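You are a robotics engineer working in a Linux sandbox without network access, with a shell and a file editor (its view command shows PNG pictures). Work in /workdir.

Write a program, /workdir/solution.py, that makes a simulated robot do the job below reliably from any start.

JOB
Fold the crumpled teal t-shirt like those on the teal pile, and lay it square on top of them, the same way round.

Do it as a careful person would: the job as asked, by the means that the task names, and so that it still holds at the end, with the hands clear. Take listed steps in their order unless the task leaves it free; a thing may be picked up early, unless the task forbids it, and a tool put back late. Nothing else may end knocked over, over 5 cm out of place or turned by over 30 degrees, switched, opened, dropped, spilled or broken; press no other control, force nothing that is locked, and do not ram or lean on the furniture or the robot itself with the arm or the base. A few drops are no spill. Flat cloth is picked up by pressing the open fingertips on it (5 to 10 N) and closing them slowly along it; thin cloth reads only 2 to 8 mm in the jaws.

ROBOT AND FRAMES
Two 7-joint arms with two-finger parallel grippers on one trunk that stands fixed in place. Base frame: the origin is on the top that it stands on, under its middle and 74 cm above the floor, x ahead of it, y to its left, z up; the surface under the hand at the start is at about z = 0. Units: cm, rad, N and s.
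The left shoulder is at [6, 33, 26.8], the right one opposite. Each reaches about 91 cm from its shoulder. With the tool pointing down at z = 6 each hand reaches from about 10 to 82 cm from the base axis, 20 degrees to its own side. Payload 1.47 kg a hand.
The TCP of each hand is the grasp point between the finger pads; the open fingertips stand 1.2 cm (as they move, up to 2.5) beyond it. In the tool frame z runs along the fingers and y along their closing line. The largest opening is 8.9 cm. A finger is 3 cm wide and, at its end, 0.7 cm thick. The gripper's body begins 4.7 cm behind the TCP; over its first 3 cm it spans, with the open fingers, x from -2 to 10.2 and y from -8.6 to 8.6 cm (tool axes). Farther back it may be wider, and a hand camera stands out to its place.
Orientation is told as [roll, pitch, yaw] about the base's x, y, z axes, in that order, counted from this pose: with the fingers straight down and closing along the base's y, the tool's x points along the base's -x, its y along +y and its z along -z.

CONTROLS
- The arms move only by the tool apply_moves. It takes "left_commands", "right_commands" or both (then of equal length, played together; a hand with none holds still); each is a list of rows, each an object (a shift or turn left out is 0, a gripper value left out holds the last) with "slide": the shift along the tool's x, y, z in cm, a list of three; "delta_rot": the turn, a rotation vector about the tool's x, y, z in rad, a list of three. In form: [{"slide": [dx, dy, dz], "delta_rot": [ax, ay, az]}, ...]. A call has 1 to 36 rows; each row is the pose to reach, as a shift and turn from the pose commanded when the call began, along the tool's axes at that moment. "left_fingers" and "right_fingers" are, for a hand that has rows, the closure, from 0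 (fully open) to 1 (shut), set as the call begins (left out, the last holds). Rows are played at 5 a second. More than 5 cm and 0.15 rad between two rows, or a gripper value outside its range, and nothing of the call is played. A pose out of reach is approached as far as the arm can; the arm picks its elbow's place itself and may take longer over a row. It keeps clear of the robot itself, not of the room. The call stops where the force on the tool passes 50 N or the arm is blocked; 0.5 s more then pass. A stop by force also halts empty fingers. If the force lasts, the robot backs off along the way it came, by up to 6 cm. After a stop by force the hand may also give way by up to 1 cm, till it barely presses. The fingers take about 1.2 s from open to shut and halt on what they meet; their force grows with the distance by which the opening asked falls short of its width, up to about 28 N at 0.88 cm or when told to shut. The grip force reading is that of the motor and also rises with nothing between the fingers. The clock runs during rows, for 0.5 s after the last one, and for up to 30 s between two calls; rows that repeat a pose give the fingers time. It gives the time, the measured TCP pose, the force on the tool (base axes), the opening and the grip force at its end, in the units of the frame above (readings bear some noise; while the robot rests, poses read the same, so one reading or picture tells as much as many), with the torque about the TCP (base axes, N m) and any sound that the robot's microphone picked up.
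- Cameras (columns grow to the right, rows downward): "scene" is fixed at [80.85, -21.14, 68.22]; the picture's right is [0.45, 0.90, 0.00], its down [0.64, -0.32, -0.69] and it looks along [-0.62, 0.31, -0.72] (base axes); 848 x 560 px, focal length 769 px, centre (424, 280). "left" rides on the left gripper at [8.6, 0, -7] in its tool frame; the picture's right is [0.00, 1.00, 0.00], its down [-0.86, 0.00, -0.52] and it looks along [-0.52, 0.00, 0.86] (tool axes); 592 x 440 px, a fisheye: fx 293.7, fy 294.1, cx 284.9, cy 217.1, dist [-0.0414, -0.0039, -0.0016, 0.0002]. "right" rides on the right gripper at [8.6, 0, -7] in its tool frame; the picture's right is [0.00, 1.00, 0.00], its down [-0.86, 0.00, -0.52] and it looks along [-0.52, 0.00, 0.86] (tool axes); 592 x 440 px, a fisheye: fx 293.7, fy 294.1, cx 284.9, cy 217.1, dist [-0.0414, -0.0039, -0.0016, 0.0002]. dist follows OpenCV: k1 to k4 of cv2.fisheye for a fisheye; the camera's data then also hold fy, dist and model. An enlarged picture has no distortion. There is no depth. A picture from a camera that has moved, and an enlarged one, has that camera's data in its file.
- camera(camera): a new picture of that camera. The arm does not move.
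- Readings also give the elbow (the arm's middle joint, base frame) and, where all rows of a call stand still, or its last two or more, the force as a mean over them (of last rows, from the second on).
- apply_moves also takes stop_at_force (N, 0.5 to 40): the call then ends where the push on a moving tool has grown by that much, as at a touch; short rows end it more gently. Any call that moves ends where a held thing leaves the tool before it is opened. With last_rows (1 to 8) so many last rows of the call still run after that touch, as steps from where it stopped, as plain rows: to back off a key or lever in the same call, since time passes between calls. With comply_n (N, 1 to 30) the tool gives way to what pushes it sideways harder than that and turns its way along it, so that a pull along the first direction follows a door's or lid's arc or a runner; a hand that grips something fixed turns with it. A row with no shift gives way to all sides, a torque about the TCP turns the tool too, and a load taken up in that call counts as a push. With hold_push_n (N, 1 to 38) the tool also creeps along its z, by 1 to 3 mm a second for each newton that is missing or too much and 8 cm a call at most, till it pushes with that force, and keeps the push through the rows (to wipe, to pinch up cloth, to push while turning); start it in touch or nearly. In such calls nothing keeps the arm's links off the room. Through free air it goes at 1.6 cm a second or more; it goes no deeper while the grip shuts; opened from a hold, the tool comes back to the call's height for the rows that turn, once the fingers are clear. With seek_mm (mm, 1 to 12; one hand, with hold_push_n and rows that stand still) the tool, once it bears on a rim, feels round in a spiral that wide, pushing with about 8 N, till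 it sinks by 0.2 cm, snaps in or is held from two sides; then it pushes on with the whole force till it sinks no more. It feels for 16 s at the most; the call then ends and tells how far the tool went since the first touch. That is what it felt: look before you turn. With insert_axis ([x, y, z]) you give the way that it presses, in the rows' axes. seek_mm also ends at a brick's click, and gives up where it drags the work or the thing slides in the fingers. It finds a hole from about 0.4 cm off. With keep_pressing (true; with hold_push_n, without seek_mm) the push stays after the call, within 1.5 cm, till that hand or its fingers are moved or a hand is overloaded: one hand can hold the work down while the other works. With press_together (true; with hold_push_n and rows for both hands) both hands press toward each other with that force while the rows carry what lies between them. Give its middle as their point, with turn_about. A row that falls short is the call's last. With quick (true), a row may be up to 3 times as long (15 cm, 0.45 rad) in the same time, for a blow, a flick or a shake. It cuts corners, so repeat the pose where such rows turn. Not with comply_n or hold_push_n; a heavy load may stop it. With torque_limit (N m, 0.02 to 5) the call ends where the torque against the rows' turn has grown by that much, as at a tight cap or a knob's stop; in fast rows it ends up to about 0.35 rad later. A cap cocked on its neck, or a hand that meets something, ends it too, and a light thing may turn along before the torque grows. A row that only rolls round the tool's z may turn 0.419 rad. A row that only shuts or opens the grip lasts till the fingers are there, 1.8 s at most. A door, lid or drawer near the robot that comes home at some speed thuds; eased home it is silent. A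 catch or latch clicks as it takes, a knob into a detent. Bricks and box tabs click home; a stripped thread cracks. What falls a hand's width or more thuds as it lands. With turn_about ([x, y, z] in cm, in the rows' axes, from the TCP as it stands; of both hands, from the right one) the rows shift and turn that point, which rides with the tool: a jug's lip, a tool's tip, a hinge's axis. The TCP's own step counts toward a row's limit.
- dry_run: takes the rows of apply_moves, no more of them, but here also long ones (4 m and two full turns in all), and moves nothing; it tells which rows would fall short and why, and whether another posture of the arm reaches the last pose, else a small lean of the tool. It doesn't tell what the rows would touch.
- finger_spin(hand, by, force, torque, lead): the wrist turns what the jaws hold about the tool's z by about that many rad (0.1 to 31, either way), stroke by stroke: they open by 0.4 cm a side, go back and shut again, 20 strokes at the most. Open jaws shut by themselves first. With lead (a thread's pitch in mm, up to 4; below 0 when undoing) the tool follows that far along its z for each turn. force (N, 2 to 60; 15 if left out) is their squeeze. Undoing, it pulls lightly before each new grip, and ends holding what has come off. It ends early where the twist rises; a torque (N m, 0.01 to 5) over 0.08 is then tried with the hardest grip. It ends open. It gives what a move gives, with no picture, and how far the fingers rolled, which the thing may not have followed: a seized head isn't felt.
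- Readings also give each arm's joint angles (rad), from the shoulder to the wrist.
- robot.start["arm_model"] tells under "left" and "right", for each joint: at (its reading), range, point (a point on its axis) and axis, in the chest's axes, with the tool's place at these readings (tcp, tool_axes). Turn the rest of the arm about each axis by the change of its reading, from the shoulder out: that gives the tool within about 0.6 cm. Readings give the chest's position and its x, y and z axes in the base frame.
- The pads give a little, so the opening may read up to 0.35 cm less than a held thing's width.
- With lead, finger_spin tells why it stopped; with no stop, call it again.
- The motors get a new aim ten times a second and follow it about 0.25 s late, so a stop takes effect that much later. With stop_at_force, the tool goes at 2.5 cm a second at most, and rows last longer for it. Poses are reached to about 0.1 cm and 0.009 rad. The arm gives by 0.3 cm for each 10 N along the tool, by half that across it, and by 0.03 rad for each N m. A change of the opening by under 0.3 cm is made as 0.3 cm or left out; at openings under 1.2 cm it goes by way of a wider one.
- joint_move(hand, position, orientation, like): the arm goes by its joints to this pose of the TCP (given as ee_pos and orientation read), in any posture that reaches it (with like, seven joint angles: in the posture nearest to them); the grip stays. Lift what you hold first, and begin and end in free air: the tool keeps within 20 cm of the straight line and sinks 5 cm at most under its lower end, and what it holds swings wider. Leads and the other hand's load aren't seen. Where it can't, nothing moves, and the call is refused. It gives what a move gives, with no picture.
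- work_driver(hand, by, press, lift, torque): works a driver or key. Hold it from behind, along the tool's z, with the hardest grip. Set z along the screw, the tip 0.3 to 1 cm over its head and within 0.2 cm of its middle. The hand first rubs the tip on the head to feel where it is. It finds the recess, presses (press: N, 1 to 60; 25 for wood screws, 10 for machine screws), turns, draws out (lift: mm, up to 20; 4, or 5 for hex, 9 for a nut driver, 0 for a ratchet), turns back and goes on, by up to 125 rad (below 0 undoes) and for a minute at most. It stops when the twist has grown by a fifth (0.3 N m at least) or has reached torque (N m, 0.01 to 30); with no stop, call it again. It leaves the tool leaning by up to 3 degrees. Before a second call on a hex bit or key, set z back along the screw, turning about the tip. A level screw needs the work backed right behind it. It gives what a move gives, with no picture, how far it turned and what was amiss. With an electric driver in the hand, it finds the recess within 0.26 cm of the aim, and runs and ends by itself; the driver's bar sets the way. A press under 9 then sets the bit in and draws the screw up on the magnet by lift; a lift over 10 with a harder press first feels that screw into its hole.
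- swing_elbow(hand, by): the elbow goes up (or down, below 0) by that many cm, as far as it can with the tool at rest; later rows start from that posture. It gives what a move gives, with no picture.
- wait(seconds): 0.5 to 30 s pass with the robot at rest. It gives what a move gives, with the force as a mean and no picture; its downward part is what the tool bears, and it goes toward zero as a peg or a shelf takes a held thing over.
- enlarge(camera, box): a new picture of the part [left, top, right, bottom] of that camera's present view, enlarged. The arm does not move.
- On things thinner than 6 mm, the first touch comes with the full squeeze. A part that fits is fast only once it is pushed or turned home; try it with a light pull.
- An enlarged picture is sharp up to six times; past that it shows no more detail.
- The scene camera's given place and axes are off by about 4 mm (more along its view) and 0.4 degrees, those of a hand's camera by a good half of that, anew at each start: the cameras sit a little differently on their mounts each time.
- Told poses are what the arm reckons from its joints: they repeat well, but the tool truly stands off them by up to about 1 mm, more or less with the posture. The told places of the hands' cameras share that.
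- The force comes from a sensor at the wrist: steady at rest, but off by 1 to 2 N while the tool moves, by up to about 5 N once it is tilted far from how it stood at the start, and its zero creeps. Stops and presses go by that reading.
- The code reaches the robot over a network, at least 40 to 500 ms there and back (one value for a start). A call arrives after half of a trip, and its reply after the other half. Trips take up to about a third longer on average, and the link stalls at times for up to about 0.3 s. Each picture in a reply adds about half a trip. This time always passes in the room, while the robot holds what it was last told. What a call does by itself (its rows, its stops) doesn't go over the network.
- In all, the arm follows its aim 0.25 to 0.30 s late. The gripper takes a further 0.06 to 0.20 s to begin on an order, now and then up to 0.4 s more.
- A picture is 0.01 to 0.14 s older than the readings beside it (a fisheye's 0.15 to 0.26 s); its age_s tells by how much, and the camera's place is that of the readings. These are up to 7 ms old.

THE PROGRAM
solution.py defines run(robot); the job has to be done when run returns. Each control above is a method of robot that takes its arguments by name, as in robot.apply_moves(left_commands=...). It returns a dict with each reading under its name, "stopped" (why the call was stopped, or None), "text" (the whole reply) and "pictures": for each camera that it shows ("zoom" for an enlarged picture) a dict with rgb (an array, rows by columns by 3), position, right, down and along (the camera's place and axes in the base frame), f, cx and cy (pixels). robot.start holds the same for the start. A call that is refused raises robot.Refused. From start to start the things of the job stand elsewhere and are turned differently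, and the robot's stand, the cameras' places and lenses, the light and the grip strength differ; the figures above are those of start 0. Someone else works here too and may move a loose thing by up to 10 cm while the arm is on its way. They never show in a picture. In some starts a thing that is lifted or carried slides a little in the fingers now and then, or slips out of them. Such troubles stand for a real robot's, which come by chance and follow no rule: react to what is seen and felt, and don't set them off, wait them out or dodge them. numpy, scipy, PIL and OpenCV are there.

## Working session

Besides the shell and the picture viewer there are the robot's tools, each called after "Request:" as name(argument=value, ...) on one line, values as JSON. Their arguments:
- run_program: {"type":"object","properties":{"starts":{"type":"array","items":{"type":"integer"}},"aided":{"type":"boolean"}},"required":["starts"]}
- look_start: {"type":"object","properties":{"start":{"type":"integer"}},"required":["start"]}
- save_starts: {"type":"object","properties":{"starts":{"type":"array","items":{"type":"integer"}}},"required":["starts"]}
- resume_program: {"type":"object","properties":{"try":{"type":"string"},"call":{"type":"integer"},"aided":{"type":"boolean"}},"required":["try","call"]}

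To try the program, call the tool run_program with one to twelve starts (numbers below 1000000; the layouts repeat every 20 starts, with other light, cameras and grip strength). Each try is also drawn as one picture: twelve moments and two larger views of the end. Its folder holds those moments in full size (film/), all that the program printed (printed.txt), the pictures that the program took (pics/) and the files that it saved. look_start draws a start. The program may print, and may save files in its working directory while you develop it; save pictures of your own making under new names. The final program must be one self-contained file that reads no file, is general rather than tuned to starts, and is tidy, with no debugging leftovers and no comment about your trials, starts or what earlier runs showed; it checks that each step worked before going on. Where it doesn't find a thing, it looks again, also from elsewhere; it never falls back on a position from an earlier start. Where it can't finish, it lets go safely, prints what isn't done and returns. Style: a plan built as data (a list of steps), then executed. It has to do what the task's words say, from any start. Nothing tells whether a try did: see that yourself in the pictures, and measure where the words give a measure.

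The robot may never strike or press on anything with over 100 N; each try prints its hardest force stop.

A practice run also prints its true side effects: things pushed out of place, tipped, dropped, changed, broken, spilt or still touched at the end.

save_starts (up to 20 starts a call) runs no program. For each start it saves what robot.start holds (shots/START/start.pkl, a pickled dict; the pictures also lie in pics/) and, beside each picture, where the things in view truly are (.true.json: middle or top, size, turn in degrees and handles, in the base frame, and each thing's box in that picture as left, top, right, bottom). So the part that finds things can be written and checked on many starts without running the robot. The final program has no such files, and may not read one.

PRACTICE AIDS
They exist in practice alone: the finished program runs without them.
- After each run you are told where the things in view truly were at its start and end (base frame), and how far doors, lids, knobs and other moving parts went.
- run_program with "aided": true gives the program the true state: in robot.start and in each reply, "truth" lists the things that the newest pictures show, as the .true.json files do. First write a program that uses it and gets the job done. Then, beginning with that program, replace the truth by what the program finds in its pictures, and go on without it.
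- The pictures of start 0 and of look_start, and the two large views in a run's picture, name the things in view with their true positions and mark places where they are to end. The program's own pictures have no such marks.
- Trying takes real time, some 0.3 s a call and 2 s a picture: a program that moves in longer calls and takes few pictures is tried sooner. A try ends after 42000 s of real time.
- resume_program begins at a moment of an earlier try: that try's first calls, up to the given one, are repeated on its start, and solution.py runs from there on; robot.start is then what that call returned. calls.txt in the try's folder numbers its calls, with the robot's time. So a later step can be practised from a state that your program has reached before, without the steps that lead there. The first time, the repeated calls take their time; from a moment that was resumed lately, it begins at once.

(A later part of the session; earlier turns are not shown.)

```bash
cd /workdir; ls; ls src w; wc -l src/*.py; cat src/a_head.py src/b_poses.py src/c_arms.py
```

```text
mk.sh
pics
runs
shots
solution.py
src
src_foldend
start0
w
src:
a_head.py
b_poses.py
c_arms.py
d_see.py
dev0.py
e_read.py
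f_job.py

w:
base.py
e.py
fin.py
lg.py
lib0.py
lk.py
ly.py
m_left.jpg
m_right.jpg
m_scene.jpg
mont.py
o.jpg
o1.jpg
o2.jpg
ov.py
pv.py
see.py
st.py
t1.py
t2.py
t3.py
t4.py
tv.py
v.py
vis.py
ws.py
   22 src/a_head.py
  143 src/b_poses.py
  199 src/c_arms.py
  141 src/d_see.py
   25 src/dev0.py
   97 src/e_read.py
  309 src/f_job.py
  936 total
"""Fold the crumpled teal t-shirt and lay it square on the teal pile.

The shirt is hung up by a cuff and the hem corner below it, and laid face down beside the pile.
Both sides are folded in and the hem is folded up. The packet is then lifted by its fold, which
turns it face up as it is laid on the pile. Lengths are in cm, in the base frame.
"""
from dataclasses import dataclass

import cv2
import numpy as np
from scipy.ndimage import map_coordinates
from scipy.spatial.transform import Rotation


class Trouble(Exception):
    """A step did not work."""


class Moved(Trouble):
    """The shirt is no longer where it was seen."""


# ------------------------------------------------------------------ poses
HANDS = ("left", "right")
SIDE = {"left": 1, "right": -1}
SHOULDER = {hand: np.array([6.0, 33.0 * side, 26.8]) for hand, side in SIDE.items()}
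EASY_POSTURE = {"left": [0.5, -0.4, -0.1, 2.1, 0.2, 1.3, -1.2], "right": [0.2, -0.4, -0.2, 2.1, 0.0, 1.5, -1.5]}
DOWN = np.diag([-1.0, 1.0, -1.0])              # the tool's axes at zero roll, pitch and yaw
UP = np.array([0.0, 0.0, 1.0])
CAMERA = np.array([8.6, 0.0, -7.0])            # in the tool frame
WIDEST = 8.9
TIPS = 2.5                                     # shut fingertips beyond the TCP
WRIST = 24.7                                   # behind the TCP
ARM = 62.5                                     # from shoulder to wrist, nearly straight
HAND_BALLS = np.array([[0, 0, 0, 3], [0, 3, -8, 4.5], [0, -3, -8, 4.5], [*CAMERA, 2.3], [0, 0, -17, 5.5]])


def unit(v):
    return np.asarray(v, float) / np.linalg.norm(v)


def left_of(v):
    return np.array([-v[1], v[0]])


def heading(v):
    return np.arctan2(v[1], v[0])


def xyz(xy, z):
    return np.array([xy[0], xy[1], z], float)


def turn(rotvec):
    return Rotation.from_rotvec(rotvec).as_matrix()


def upright(yaw):
    return turn(UP * yaw) @ DOWN


def closing_along(hand, line):
    """Upright axes whose fingers close along a level line, in the range that the wrist likes."""
    yaw = (heading(line) - np.pi / 2) * SIDE[hand] % np.pi
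    return upright(yaw * SIDE[hand])


def lean(axes, toward, angle):
    """Tip the fingers toward a level direction."""
    return turn(np.cross(unit(xyz(toward, 0)), UP) * angle) @ axes


def strain(hand, tcp, axes):
    """How far from the shoulder the wrist has to be for this pose."""
    way = tcp - WRIST * axes[:, 2] - SHOULDER[hand]
    along = way @ axes[:, 2]
    return np.hypot(along, np.linalg.norm(way - along * axes[:, 2]) - 7.6)


def tips_at(hand, point, axes, toward=None):
    """The pose with the shut fingertips at a point, leaning as far as the arm's reach demands."""
    toward = point - SHOULDER[hand] if toward is None else toward
    for angle in np.arange(0, 1.11, 0.02):
        leaning = lean(axes, toward, angle)
        tcp = point - TIPS * leaning[:, 2]
        if strain(hand, tcp, leaning) <= ARM:
            break
    while tcp[2] < 22 and np.linalg.norm((tcp - WRIST * leaning[:, 2] - SHOULDER[hand])[:2]) < 25 and leaning[2, 2] < -0.8:
        leaning = lean(leaning, SHOULDER[hand] - point, 0.02)
        tcp = point - TIPS * leaning[:, 2]
    return tcp, leaning


def reaches(hand, point, axes):
    return strain(hand, *tips_at(hand, point, axes)) <= ARM


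def arc(hand, start, end, axes, tilt, z, rise=0.8, spin=0.0):
    """Poses that swing the fingertips over a fold line; z holds the first and last height."""
    radius, way = np.linalg.norm(end - start) / 2, []
    for part in np.linspace(0, 1, 9)[1:]:
        place = start + (end - start) * (1 - np.cos(np.pi * part)) / 2
        height = np.interp(part, [0, 0.5], z) + rise * radius * np.sin(np.pi * part)
        way.append(tips_at(hand, xyz(place, height), lean(turn(UP * spin * min(1, 2 * part)) @ axes, start - end, tilt * part ** 0.5)))
    return way


def tips_beyond(opening):
    return np.interp(opening, [2.7, 4.0, 5.3, 7.1, WIDEST], [TIPS, 2.4, 2.25, 1.85, 1.2])


def pinch_pose(hand, xy, axes, opening, floor):
    """The pose with the open fingertips astride a place and the lowest of them at a height."""
    sideways = left_of(axes[:2, 1])
    sideways = sideways * np.sign(sideways @ (xy - SHOULDER[hand][:2]))
    _, axes = tips_at(hand, xyz(xy, floor + 0.5), axes, sideways)
    drop = abs(axes[2, 1]) * (opening / 2 + 0.5) + abs(axes[2, 0]) * 1.2
    return xyz(xy, floor + drop) - tips_beyond(opening) * axes[:, 2], axes


def rows_through(starts, ways, step):
    """Cut each hand's way into equally many rows that are short enough to be played."""
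    rows = {hand: [starts[hand]] for hand in ways}
    for goals in zip(*ways.values()):
        legs = {}
        for hand, (tcp, axes) in zip(ways, goals):
            here, now = rows[hand][-1]
            legs[hand] = here, now, tcp - here, Rotation.from_matrix(axes @ now.T).as_rotvec()
        count = max(max(np.linalg.norm(shift) / step, np.linalg.norm(spin) / 0.13) for _, _, shift, spin in legs.values())
        for part in np.linspace(0, 1, int(count) + 2)[1:]:
            for hand, (here, now, shift, spin) in legs.items():
                rows[hand].append((here + shift * part, turn(spin * part) @ now))
    return {hand: way[1:] for hand, way in rows.items()}


def hand_gap(one, other):
    """The free space between two hands in these poses."""
    a, b = (tcp + HAND_BALLS[:, :3] @ axes.T for tcp, axes in (one, other))
    return (np.linalg.norm(a[:, None] - b, axis=2) - HAND_BALLS[:, 3] - HAND_BALLS[:, 3:]).min()


@dataclass
class Frame:
    """Level axes on the table: u across the shirt, v along it toward its collar."""
    origin: np.ndarray
    u: np.ndarray

    @property
    def v(self):
        return left_of(self.u)

    def place(self, a, b):
        return self.origin + a * self.u + b * self.v

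    def local(self, xy):
        return (xy - self.origin) @ np.column_stack([self.u, self.v])

    def axes(self, hand):
        """Upright, closing along u, with the camera on the side of the other hand."""
        return upright(heading(self.u) + SIDE[hand] * np.pi / 2)


BASE = Frame(np.zeros(2), np.array([1.0, 0.0]))


# ------------------------------------------------------------------ arms
class Arms:
    """The robot's controls in terms of base-frame poses, with a watch on what the hands hold."""

    def __init__(self, robot):
        self.robot = robot
        self.state = robot.start
        self.holding = set()

    def pose(self, hand):
        angles = self.state[hand + "_orientation"]
        return np.array(self.state[hand + "_ee_pos"], float), Rotation.from_euler("xyz", angles).as_matrix() @ DOWN

    def tips(self, hand):
        tcp, axes = self.pose(hand)
        return tcp + TIPS * axes[:, 2]

    def has_cloth(self, hand):
        return self.state[hand + "_gripper_width"] > 0.05

    def play(self, rows, opening=None, **call):
        """One call of apply_moves; rows maps hands to lists of poses."""
        poses = [rows.get(hand) or [self.pose(hand)] * max(map(len, rows.values())) for hand in HANDS]
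        gap_now = hand_gap(*map(self.pose, HANDS))
        if min(map(hand_gap, *poses)) < min(0.5, gap_now - 0.1):
            raise Trouble("the hands would meet")
        for hand, way in rows.items():
            tcp, axes = self.pose(hand)
            call[hand + "_commands"] = [{"slide": (axes.T @ (p - tcp)).tolist(),
                                         "delta_rot": Rotation.from_matrix(axes.T @ r).as_rotvec().tolist()} for p, r in way]
            if opening is not None:
                call[hand + "_fingers"] = 1 - opening / WIDEST
        self.state = self.robot.apply_moves(**call)
        lost = {hand for hand in self.holding if not self.has_cloth(hand)}
        self.holding -= lost
        if lost:
            raise Trouble("the cloth slipped out of the " + " and ".join(sorted(lost)) + " hand")
        if self.state["stopped"]:
            raise Trouble("a move was stopped: " + str(self.state["stopped"]))

    def move(self, ways, opening=None, step=4.5, rest=0):
        """Take the hands through their lists of poses; a row that falls short is passed over."""
        misses = 0
        while True:
            rows = rows_through({hand: self.pose(hand) for hand in ways}, ways, step)
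            rows = {hand: way + way[-1:] * rest for hand, way in rows.items()}
            count = len(next(iter(rows.values())))
            self.play({hand: way[:36] for hand, way in rows.items()}, opening)
            done = min(count, 36)
            if "out of reach" in self.state["text"]:
                misses += 1
                off = np.max([[np.linalg.norm(p - self.pose(hand)[0]) for p, _ in way[:36]] for hand, way in rows.items()], 0)
                done = len(off) - np.argmin(off[::-1])
                if off.min() > 3 or misses > 5:
                    raise Trouble("a pose is out of reach")
            if done >= count - rest:
                return
            ways = {hand: way[done:count - rest] for hand, way in rows.items()}
            opening, step = None, step + 0.1

    def grip(self, hands, opening, rows):
        self.play({hand: [self.pose(hand)] * rows for hand in hands}, opening)

    def unwind(self, hand):
        """Take an empty hand by its joints to an easy posture."""
        tcp, axes = self.pose(hand)
        way = tcp[:2] - SHOULDER[hand][:2]
        place = SHOULDER[hand][:2] + unit(way) * np.clip(np.linalg.norm(way), 35, 55)
        if tcp[2] < 24:
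            self.move({hand: [(xyz(tcp, 25), axes)]})
        self.state = self.robot.joint_move(hand=hand, position=[*place, 32.0], like=EASY_POSTURE[hand],
                                           orientation=[0, 0, SIDE[hand] * np.pi / 2])

    def awkward(self, hand):
        joints = self.state[hand + "_joint angles"]
        return abs(joints[1]) > 1.2 or abs(joints[2]) > 1.2 or abs(joints[4]) > 1.6 or not 0 < joints[5] < 2.6

    def picture(self, hand):
        return self.robot.camera(camera=hand)["pictures"][hand]

    def close_up(self, hand, point, half):
        """An enlarged picture of what lies within `half` of a point."""
        whole = self.picture(hand)
        u, v = project(whole, point)
        size = half * whole["f"] / np.linalg.norm(point - whole["position"])
        box = np.clip([u - size, v - size, u + size, v + size], 0, whole["rgb"].shape[1::-1] * 2)
        return self.robot.enlarge(camera=hand, box=box.astype(int).tolist())["pictures"]["zoom"]

    def hover(self, spots, frame, height=38):
        """Hold the open hands' cameras over places on the table, as near as they reach."""
        ways = {}
        for hand, spot in spots.items():
            if self.awkward(hand):
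                self.unwind(hand)
            axes = lean(frame.axes(hand), -SIDE[hand] * frame.v, 0.35)
            tcp = xyz(spot - (axes @ CAMERA)[:2], height)
            while strain(hand, tcp, axes) > ARM - 1:
                tcp = tcp - xyz(unit((tcp - SHOULDER[hand])[:2]), 0)
            ways[hand] = [(tcp, axes)]
        self.move(ways, WIDEST, rest=1)

    def look(self, spots, frame):
        self.hover(spots, frame)
        return [self.picture(hand) for hand in spots]

    def run(self, steps):
        for step in steps:
            step.do(self)


@dataclass
class Move:
    """Take the hands through lists of poses."""
    ways: dict
    opening: float = None
    step: float = 4.5
    rest: int = 0

    def do(self, arms):
        arms.move(self.ways, self.opening, self.step, self.rest)


@dataclass
class Pinch:
    """Come down on the cloth and shut the fingers, again if they catch too little or too much."""
    spots: dict                                # hand: (place, tool axes)
    opening: float
    floor: float = 0.05                        # the height of the lowest fingertip
    deeper: float = 0.15
    thinnest: float = 0.0
    thickest: float = 2.0
    inward: tuple = (0, 0)                     # the way to more cloth
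    sweep: dict = None                         # the hands' shift as they shut, so that one finger stands still
    shirt: object = None                       # as it was seen; it must still lie there

    def do(self, arms):
        floor, further = dict.fromkeys(self.spots, self.floor), 0
        for attempt in range(4):
            opening = self.opening + 2 * further
            poses = {hand: pinch_pose(hand, xy + np.multiply(self.inward, further), axes, opening, floor[hand])
                     for hand, (xy, axes) in self.spots.items() if hand not in arms.holding}
            if attempt:
                arms.grip(poses, 4, 1)
            arms.move({hand: [(tcp + 5 * UP, axes)] for hand, (tcp, axes) in poses.items()}, opening, rest=1)
            if self.shirt and not all(self.shirt.still_in(arms.picture(hand)) for hand in poses):
                raise Moved("the shirt has been moved")
            arms.play({hand: [(tcp + rise * UP, axes) for rise in (2.5, 0)] for hand, (tcp, axes) in poses.items()}, stop_at_force=20)
            rise = max(0, tips_beyond(4.4) - tips_beyond(opening))
            closing = np.minimum(np.arange(1, opening * 0.67 + 3) / (opening * 0.67), 1)
            arms.play({hand: [(tcp + xyz(self.sweep[hand] * part if self.sweep else (0, 0), rise * min(1, 2 * part)), axes) for part in closing]
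                       for hand, (tcp, axes) in poses.items()}, 0)
            weak = [hand for hand in poses if arms.has_cloth(hand) and arms.state[hand + "_grip_force"] < 15]
            if weak:
                arms.grip(weak, 0, 3)
            for hand in poses:
                width = arms.state[hand + "_gripper_width"]
                if not arms.has_cloth(hand):
                    floor[hand] -= self.deeper
                elif self.thinnest < width < self.thickest or attempt == 3:
                    arms.holding.add(hand)
                elif width >= self.thickest:
                    floor[hand] += 0.7 * self.deeper
            if arms.holding >= set(self.spots):
                return
            further = min(further + (1 if self.thinnest else 0.25), 2)
        raise Trouble("the fingers did not catch the cloth")


@dataclass
class Tauten:
    """Draw the hands apart till the pull of the cloth between them has grown by so much."""
    pull: float
    shares: tuple = (1, 1)                     # cm a step, for the left and the right hand
    most: int = 8

    def do(self, arms):
        line = unit(xyz(arms.pose("left")[0] - arms.pose("right")[0], 0))
        pulls = []
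        for _ in range(self.most):
            pulls.append(np.subtract(arms.state["right_ft_force"], arms.state["left_ft_force"]) @ line / 2)
            if pulls[-1] - min(pulls) > self.pull:
                return
            arms.move({hand: [(arms.pose(hand)[0] + SIDE[hand] * share * line, arms.pose(hand)[1])]
                       for hand, share in zip(HANDS, self.shares)})


@dataclass
class Release:
    """Open the fingers a little, draw them out of the cloth and rise."""
    hands: tuple = HANDS
    opening: float = 3.1

    def do(self, arms):
        arms.holding -= set(self.hands)
        arms.grip(self.hands, self.opening, 2 if self.opening < 4 else 4)
        poses = {hand: arms.pose(hand) for hand in self.hands}
        arms.move({hand: [(tcp - 4 * axes[:, 2] + rise * UP, axes) for rise in (0.5, 8)] for hand, (tcp, axes) in poses.items()})
```

```bash
cd /workdir; cat src/f_job.py; cat src/dev0.py w/v.py w/e.py
```

```text
# ------------------------------------------------------------------ the job
SEARCH = [((45, 34), (45, -14)), ((65, 35), (60, -10)), ((30, 55), (30, -45)), ((55, 60), (55, -45))]
P = dict(depth=0.7, out=8.0, far_cuff=16.5, far_hem=15.7, tau=0.3, tau2=0.0, h2=40, off=dict(left=0.0, right=-2.0), flip=3.5, tuck=2.6, short=dict(left=9.0, right=10.5), reach=76.5, half=10.7, jaw=8.0, open=4.5, spin=0.785, stretch=0.7, drag=1.05, sweep=3.5, stop=30)


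class Job:
    """What is known of the pile and the shirt."""

    def __init__(self, robot):
        self.arms = Arms(robot)
        self.pile = self.bench = self.blob = self.flat = None

    def see_pile(self, pile):
        """Measure the pile from two places above it."""
        for _ in range(3):
            frame = Frame(pile.frame.origin, pile.frame.u * np.sign(pile.frame.u[0]))
            pics = [self.arms.look({"left": frame.place(a, 4)}, frame)[0] for a in (-5, 5)]
            top = np.median(relief(pics, frame.origin, 7, 1.5)[1])
            view = TopView(pics, top - 0.5)
            blobs = [blob for blob in view.blobs() if blob.print_area > 20]
            if blobs:
                blob = min(blobs, key=lambda blob: np.linalg.norm(blob.middle - frame.origin))
                pile = Pile.of(blob, top)
                pile.label = view.label(pile.frame.origin, pile.frame.u)
                if blob.whole:
                    save_pics("pile%03d" % self.arms.robot.n, pics)
                    return pile
        raise Trouble("the pile could not be measured")

    def see_shirt(self, middle, half, z=0.6):
        """Look down on both ends of the shirt; look further afield if it isn't wholly in view."""
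        frame, pics = self.bench, []
        for attempt in range(len(SEARCH) + 2):
            pics += self.arms.look({hand: middle + SIDE[hand] * (half + 5 * (attempt % 3)) * frame.v for hand in HANDS}, frame)
            blobs = TopView(pics, z).blobs(self.pile)
            if blobs and blobs[0].whole:
                self.blob = blobs[0]
                save_pics("look%03d" % self.arms.robot.n, pics)
                return self.blob
            middle = blobs[0].middle if blobs else np.mean(SEARCH[attempt % len(SEARCH)], 0)
        raise Trouble("the shirt was not found")

    def see_flat(self, length, z=0.6):
        middle = (self.flat.frame.place(-15, -length / 2) if self.flat else self.bench.place(-2, -length / 2))
        self.flat = Flat(self.see_shirt(middle, max(length / 2 - 10, 10), z), self.bench)
        return self.flat


def survey(job):
    """Find the pile and the heap, and choose the place beside the pile where the folding is done."""
    pics = []
    for hand in HANDS:
        job.arms.unwind(hand)
    for spots in SEARCH:
        pics += job.arms.look(dict(zip(HANDS, np.array(spots, float))), BASE)
        blobs = sorted(TopView(pics, 2).blobs(), key=lambda blob: -blob.print_area * blob.fill)
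        if len(blobs) > 1 and blobs[0].print_area > 40:
            break
    else:
        raise Trouble("the pile and the shirt were not both found")
    pile = job.pile = job.see_pile(Pile.of(blobs[0], 2))
    job.blob = max(blobs[1:], key=lambda blob: blob.area)
    robot = pile.frame.local(BASE.origin)
    job.bench = Frame(pile.frame.place(min(robot[0] + 43.5, pile.length / 2 - 12),
                                       min(robot[1] + 32, -pile.width / 2 - 5.5)), pile.frame.u)
    print("pile", pile, "bench", job.bench)
    return []


def take_cuff(job):
    arms, bench = job.arms, job.bench
    heap = Heap(job.see_shirt(job.blob.middle, 12))
    pics = []
    for a, b in ((5, 0), (0, 2), (-5, 0)):
        spots = {"left": heap.cuff + a * bench.u + b * bench.v}
        arms.hover(spots if pics else {**spots, "right": heap.hem - 30 * bench.v}, bench, 26)
        pics.append(arms.close_up("left", xyz(heap.cuff, 5), 9))
    if not job.blob.still_in(arms.picture("left")):
        raise Moved("the shirt has been moved")
    crest, uphill, height = sleeve_crest(pics, heap.cuff)
    print("cuff", heap.cuff, crest, height, "hem", heap.hem)
    job.heap = heap
    axes = closing_along("left", unit(uphill + 1.7 * heap.inward))
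    return [Pinch({"left": (crest + 0.3 * uphill, axes)}, 4.0, height - P["depth"], deeper=0.5, thickest=0.38, shirt=job.blob),
            Move({"left": [tips_at("left", xyz(crest, height + 6), axes),
                           tips_at("left", xyz(crest - 16 * bench.u + 4 * bench.v, 17.5), axes)]})]


def take_hem(job):
    heap = job.heap
    return [Pinch({"right": (heap.hem, closing_along("right", heap.inward))}, 4.4, 0.3)]


def hang(job):
    arms, bench = job.arms, job.bench
    ends = {"left": bench.place(-6, -9), "right": bench.place(-6, -60)}
    halfway = {"left": xyz(ends["left"], 32), "right": xyz(arms.tips("right")[:2] - 12 * bench.v, 13)}
    return [Move({hand: [tips_at(hand, halfway[hand], arms.pose(hand)[1]),
                         tips_at(hand, xyz(ends[hand], 51.5), bench.axes(hand))] for hand in HANDS}, rest=1),
            Tauten(0.55)]


def span_of(arms):
    return np.linalg.norm(arms.tips("left") - arms.tips("right"))


def check_hang(job):
    print("span", span_of(job.arms))
    if not 48 < span_of(job.arms) < 62:
        raise Trouble("the shirt does not hang by one side")


def descent(bench, ends, heights, skew, nearest=-np.inf):
    """Ways that roll the hanging shirt out on the table till the hands are at their ends.

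    With a skew, the collar's end comes down first and hangs in under its hand.
    """
    way = np.array([np.cos(skew), -np.sin(skew)])
    lag = (ends["right"] - ends["left"]) @ way
    nearest = max(nearest, bench.local(BASE.origin)[0] + 16)
    ways = {}
    for hand in HANDS:
        ways[hand] = []
        for height in heights:
            height += lag * min(1, height / 25) * (hand == "right")
            a, b = ends[hand] - P["drag"] * height * way
            axes = lean(bench.axes(hand), -SIDE[hand] * bench.v, np.clip((height - 35) / 45, 0, 0.7))
            ways[hand].append(tips_at(hand, xyz(bench.place(max(a, nearest), b), height), axes))
    return ways


def lay_out(job):
    """Lay the shirt down away from the robot, and fold the side that the hands hold back over it."""
    bench, span, out = job.bench, span_of(job.arms) - 1, P["out"]
    ends = {"left": np.array([32.3, -10.8]), "right": np.array([32.3 - out, -10.8 - np.sqrt(span ** 2 - out ** 2)])}
    creases = {"left": P["far_cuff"], "right": P["far_hem"]}
    down, over = descent(bench, ends, (60, 50, 38, 25, 12, 2.5), P["tau"]), {}
    for hand, (a, b) in ends.items():
        over[hand] = arc(hand, bench.place(a, b), bench.place(2 * creases[hand] - a, b), bench.axes(hand), 0.35, (2, 2))
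    return [Move({hand: down[hand][:1] for hand in HANDS}, rest=3),
            Move({hand: down[hand][1:] for hand in HANDS}),
            Move(over, step=3),
            Release()]


def take_far_side(job):
    """Pinch both ends of the folded side and hang the shirt by it, so that curls fall out."""
    flat, bench = job.flat, job.bench
    frame = flat.frame
    hem, shoulder = flat.ends(-2)
    places = {"left": frame.place(-1.2, shoulder - 2), "right": frame.place(-1.2, hem + 3)}
    spots = {hand: (place, lean(frame.axes(hand), -frame.u, 0.15)) for hand, place in places.items()}
    job.shoulder = shoulder - 2 - flat.top
    span = np.linalg.norm(places["left"] - places["right"]) - 1.5
    ends = {"left": np.array([13, job.shoulder]), "right": np.array([13, job.shoulder - span])}
    return [Pinch(spots, 4.4, 0.0, thinnest=0.3, inward=-frame.u, shirt=flat.blob), Move(descent(bench, ends, (10, 33, P["h2"]), P["tau2"], -21), rest=4),
            Tauten(0.55, (0.5, 0.5))]


def lay_again(job):
    bench, span = job.bench, span_of(job.arms) - 0.5
    ends = {"left": np.array([13, job.shoulder]), "right": np.array([13, job.shoulder - span])}
    down = descent(bench, ends, (38, 32, 22, 12), P["tau2"], -21)
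    for hand in HANDS:
        down[hand].append(tips_at(hand, xyz(bench.place(*ends[hand]), 1.5), lean(bench.axes(hand), -bench.u, 0.5)))
    return [Move(down), Release()]


def check_folded_side(job):
    job.flat = None
    tell(job.see_flat(66))


def check_laid(job):
    job.flat = None
    flat = job.see_flat(66)
    tell(flat)
    if flat.collar() is None or not 58 < flat.length < 74 or flat.blob.print_area > 10:
        raise Trouble("the shirt does not lie spread out face down")


def tell(flat):
    print("flat", flat.frame, "len %.1f" % flat.length, "collar", flat.collar(), "sides", [np.round(flat.sides(b), 1).tolist() for b in np.arange(-6, flat.end, -9)])


def fold_near_side(job):
    """Pinch the near shoulder and hem corner, and fold that side over so that the collar is in the middle."""
    flat = job.flat
    frame = flat.frame
    collar = flat.collar()
    job.width = np.clip(-2 * collar, job.pile.width - 0.8, job.pile.width + 0.7)
    corner = flat.sides(flat.end + 4)[0]
    places = {"left": (collar - 21, flat.ends(collar - 21)[1] - 2.5), "right": (corner + 1.2, flat.ends(corner + 2)[0] + 2.5)}
    print("near", places, "width", job.width)
    spots, over = {}, {}
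    for hand, (a, b) in places.items():
        spots[hand] = frame.place(a, b), lean(frame.axes(hand), frame.u, 0.1)
        b += SIDE[hand] * P["stretch"]
        over[hand] = arc(hand, frame.place(a, b), frame.place(-2 * (job.width + P["off"][hand]) - a, b), frame.axes(hand), 0.4, (0.8, 1.5), 0.7)
    return [Pinch(spots, 4.4, 0.1, shirt=flat.blob), Move(over, step=2.5), Release()]


def fold_sleeve(job):
    """Turn in what the near sleeve sticks out beyond the side."""
    flat = job.flat
    frame = flat.frame
    side = -job.width
    cuff = flat.sticking_out(side)
    print("cuff", cuff, "side", side)
    if cuff is None:
        return []
    start, end = frame.place(*cuff), frame.place(flat.collar() + P["flip"], flat.top - 17)
    return [Pinch({"left": (start, lean(frame.axes("left"), frame.u, 0.1))}, 4.0, 0.1, shirt=flat.blob),
            Move({"left": arc("left", start, end, frame.axes("left"), 0.4, (1, 2.5), 0.6)}, step=3), Release(("left",))]


def check_strip(job):
    flat = job.see_flat(66)
    tell(flat)


def fold_up_hem(job):
    """Pinch the strip's hem corners, draw it to where both hands reach its shoulders, and lay the hem just short of them."""
    flat = job.flat
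    frame = flat.frame
    back = 0
    while np.linalg.norm(frame.place(0, flat.top - back) - SHOULDER["right"][:2]) > P["reach"] and back < 8:
        back += 0.5
    sides = flat.sides(flat.end + 3)
    middle, half = np.mean(flat.sides(flat.top - 9)), np.ptp(sides) / 2 - P["tuck"]
    print("back", back, "half", half)
    spots, over = {}, {}
    for hand, side in zip(HANDS, sides):
        inward = unit(SIDE[hand] * frame.u + frame.v)
        start = frame.place(side + 1.3 * SIDE[hand], flat.ends(side + 2 * SIDE[hand])[0] + 1.3)
        end = frame.place(middle - SIDE[hand] * half, flat.top - back - P["short"][hand])
        axes = closing_along(hand, inward)
        spots[hand] = start, lean(axes, inward, 0.1)
        start = start - back * frame.v
        over[hand] = [tips_at(hand, xyz(start, 1), axes)] + arc(hand, start, end, axes, 0.55 if hand == "left" else 0.1, (1, 3), 0.75, SIDE[hand] * P["spin"])
    approach = {"left": [tips_at("left", xyz(spots["left"][0] + 35 * frame.v, 22), frame.axes("left"))],
                "right": [tips_at("right", xyz(spots["right"][0], 22), frame.axes("right"))]}
    return [Move(approach, 4.4), Pinch(spots, 4.4, 0.0, shirt=flat.blob), Move(over, step=4), Release(opening=6)]


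def check_packet(job):
    flat = job.see_flat(35, 1.2)
    tell(flat)


def astride(forward):
    """Tool axes for holding an edge that lies square to a level direction."""
    return upright(heading(forward) + np.pi / 2)


def holding_shoulders(stations):
    """Both hands' ways through (place between the hands, height, level direction faced, forward lean)."""
    return {hand: [tips_at(hand, xyz(centre + SIDE[hand] * P["half"] * left_of(forward), height), lean(astride(forward), forward, tilt))
                   for centre, height, forward, tilt in stations] for hand in HANDS}


def lift_packet(job):
    """Lift the packet by its shoulders and hem together, and turn it to hang face forward over the pile."""
    flat, arms = job.flat, job.arms
    frame = flat.frame
    arms.hover({"right": frame.place(0, -45)}, frame)
    pile = job.pile = job.see_pile(job.pile)
    u, v = pile.frame.u, frame.v
    across = {hand: flat.collar() - SIDE[hand] * P["half"] for hand in HANDS}
    places = {hand: frame.place(a, flat.ends(a + SIDE[hand])[1] + 0.8 - P["jaw"] / 2) for hand, a in across.items()}
    middle, above = sum(places.values()) / 2 - P["sweep"] * v, pile.frame.place(0, -3)
    print("places", places)
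    stations = [(middle - 2 * v, 10, v, 0), (middle - 10 * v, 24, v, 0), (middle - 12 * v + 3 * u, 35, unit(3 * v + u), 0),
                ((middle + above) / 2 + 2 * u, 38, unit(v + 3 * u), 0), (above, 38, u, 0.2)]
    return [Move({"left": [tips_at("left", xyz(places["left"] + 6 * u, 24), upright(heading(v) + 0.8))],
                  "right": [tips_at("right", xyz(places["right"] - 10 * v + 4 * u, 24), upright(heading(v) - 4))]}, P["jaw"]),
            Pinch({hand: (places[hand], lean(astride(v), -v, 0.13)) for hand in HANDS}, P["jaw"], 0.0,
                  sweep=dict.fromkeys(HANDS, -P["sweep"] * v), shirt=flat.blob),
            Move(holding_shoulders(stations), rest=3)]


def over_pile(job, path):
    """The hands' ways through (distance short of the pile's fold, height above its top, forward lean)."""
    pile = job.pile
    frame = Frame(pile.frame.place(pile.length / 2, 0), pile.frame.u)
    stations = []
    for short, height, tilt in path:
        while not reaches("right", xyz(frame.place(-short, -P["half"]), pile.top + height), lean(astride(frame.u), frame.u, tilt)):
            short += 0.25
        stations.append((frame.place(-short, 0), pile.top + height, frame.u, tilt))
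    return holding_shoulders(stations)


def lay_down_packet(job):
    return [Move(over_pile(job, [(-1, 30, 0.4)]), rest=6),
            Move(over_pile(job, [(-1, 26, 0.4), (5, 22.5, 0.3), (12, 17.5, 0.3), (20, 11, 0.3), (26, 6.5, 0.4), (P["stop"], 3.2, 0.55)]), step=3),
            Release(opening=P["open"])]


def check_pile(job):
    job.arms.unwind("right")
    pile = job.see_pile(job.pile)
    print("end", pile)


PLAN = [(survey, None), (take_cuff, None), (take_hem, None), (hang, check_hang), (lay_out, check_folded_side),
        (take_far_side, None), (lay_again, check_laid), (fold_near_side, check_strip), (fold_sleeve, check_strip), (fold_up_hem, check_packet), (lift_packet, None), (lay_down_packet, check_pile)]


# ---- development harness
import os, re, time, builtins, json
START = int((re.findall(r"start(\d+)", os.getcwd()) or [0])[0])
_log = open("log.txt", "a")
def print(*a, **k):
    builtins.print(*a, file=_log); _log.flush()
class Spy:
    def __init__(s, r): s.r = r; s.start = r.start; s.Refused = r.Refused; s.t0 = time.time(); s.n = 0; s.truth = {}; s.note(r.start)
    def note(s, l):
        for t in l.get("truth") or []: s.truth.setdefault(t["name"], {}); s.truth[t["name"]][t["centre"][2] > 2.5 if "folded" in t["name"] else 0] = t
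    def __getattr__(s, name):
        def call(**k):
            l = getattr(s.r, name)(**k); s.n += 1; s.note(l)
            if name in ("apply_moves", "joint_move", "wait", "swing_elbow"):
                extra = [x for x in l["text"].split("\n") if not x.startswith(("t:", "left_", "right_", "chest", "left joints", "right joints"))]
                f = lambda v, n=1: ",".join(f"{x:.{n}f}" for x in v)
                print(f"#{s.n} t={l['t']:.0f} {name[:5]}", " | ".join(
                    f"{f(l[h+'_ee_pos'])} o{f(l[h+'_orientation'],2)} F{f(l[h+'_ft_force'])} w{l[h+'_gripper_width']} g{l[h+'_grip_force']:.0f} j{f(l[h+'_joint angles'])} e{f(l[h+'_elbow'],0)}" for h in HANDS), *[e[:260] for e in extra])
            return l
        return call
def truth(robot, tag=""):
    t = robot.truth.get("teal t-shirt", {}).get(0); p = robot.truth.get("folded teal t-shirt", {}).get(True)
    if t: print("   TRUTH", tag, t["own_corners"], "neck", t["neck"], "open", t["lies_open"], "top", t["top_z"], "pile", p and (p["centre"], p["yaw"]))
def save_pics(name, pics):
    import pickle; pickle.dump(pics, open(name + ".pkl", "wb"))
def vary():
    pass
LAY = {1: (42, 35), 4: (47, 50), 7: (47, 35), 8: (42, 50), 16: (42, 50), 19: (42, 50), 11: (42, 45), 12: (37, 45), 18: (47, 50)}
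def run(robot):
    np.set_printoptions(precision=2, suppress=True, legacy="1.25")
    robot = Spy(robot); job = Job(robot); vary()
    plan = PLAN[0][0]
    try:
        if robot.start["t"] > 1:
            c = np.array(LAY.get(START % 20, (47, 45)), float)
            job.pile = Pile(Frame(c, BASE.u), 35, 27.8, 3.8); job.bench = Frame(np.array([43.5, min(c[1] - 19.4, 32)]), BASE.u)
            resume(job)
        for plan, check in PLAN:
            for attempt in range(3):
                try:
                    print("==", plan.__name__); job.arms.run(plan(job)); break
                except Moved as e:
                    print("MOVED", e); job.arms.run([Release()])
            robot.camera(camera="scene")
            if check: check(job)
            truth(robot)
    except Trouble as e:
        print("TROUBLE", e); builtins.print("TROUBLE", plan.__name__, e); robot.camera(camera="scene")
```

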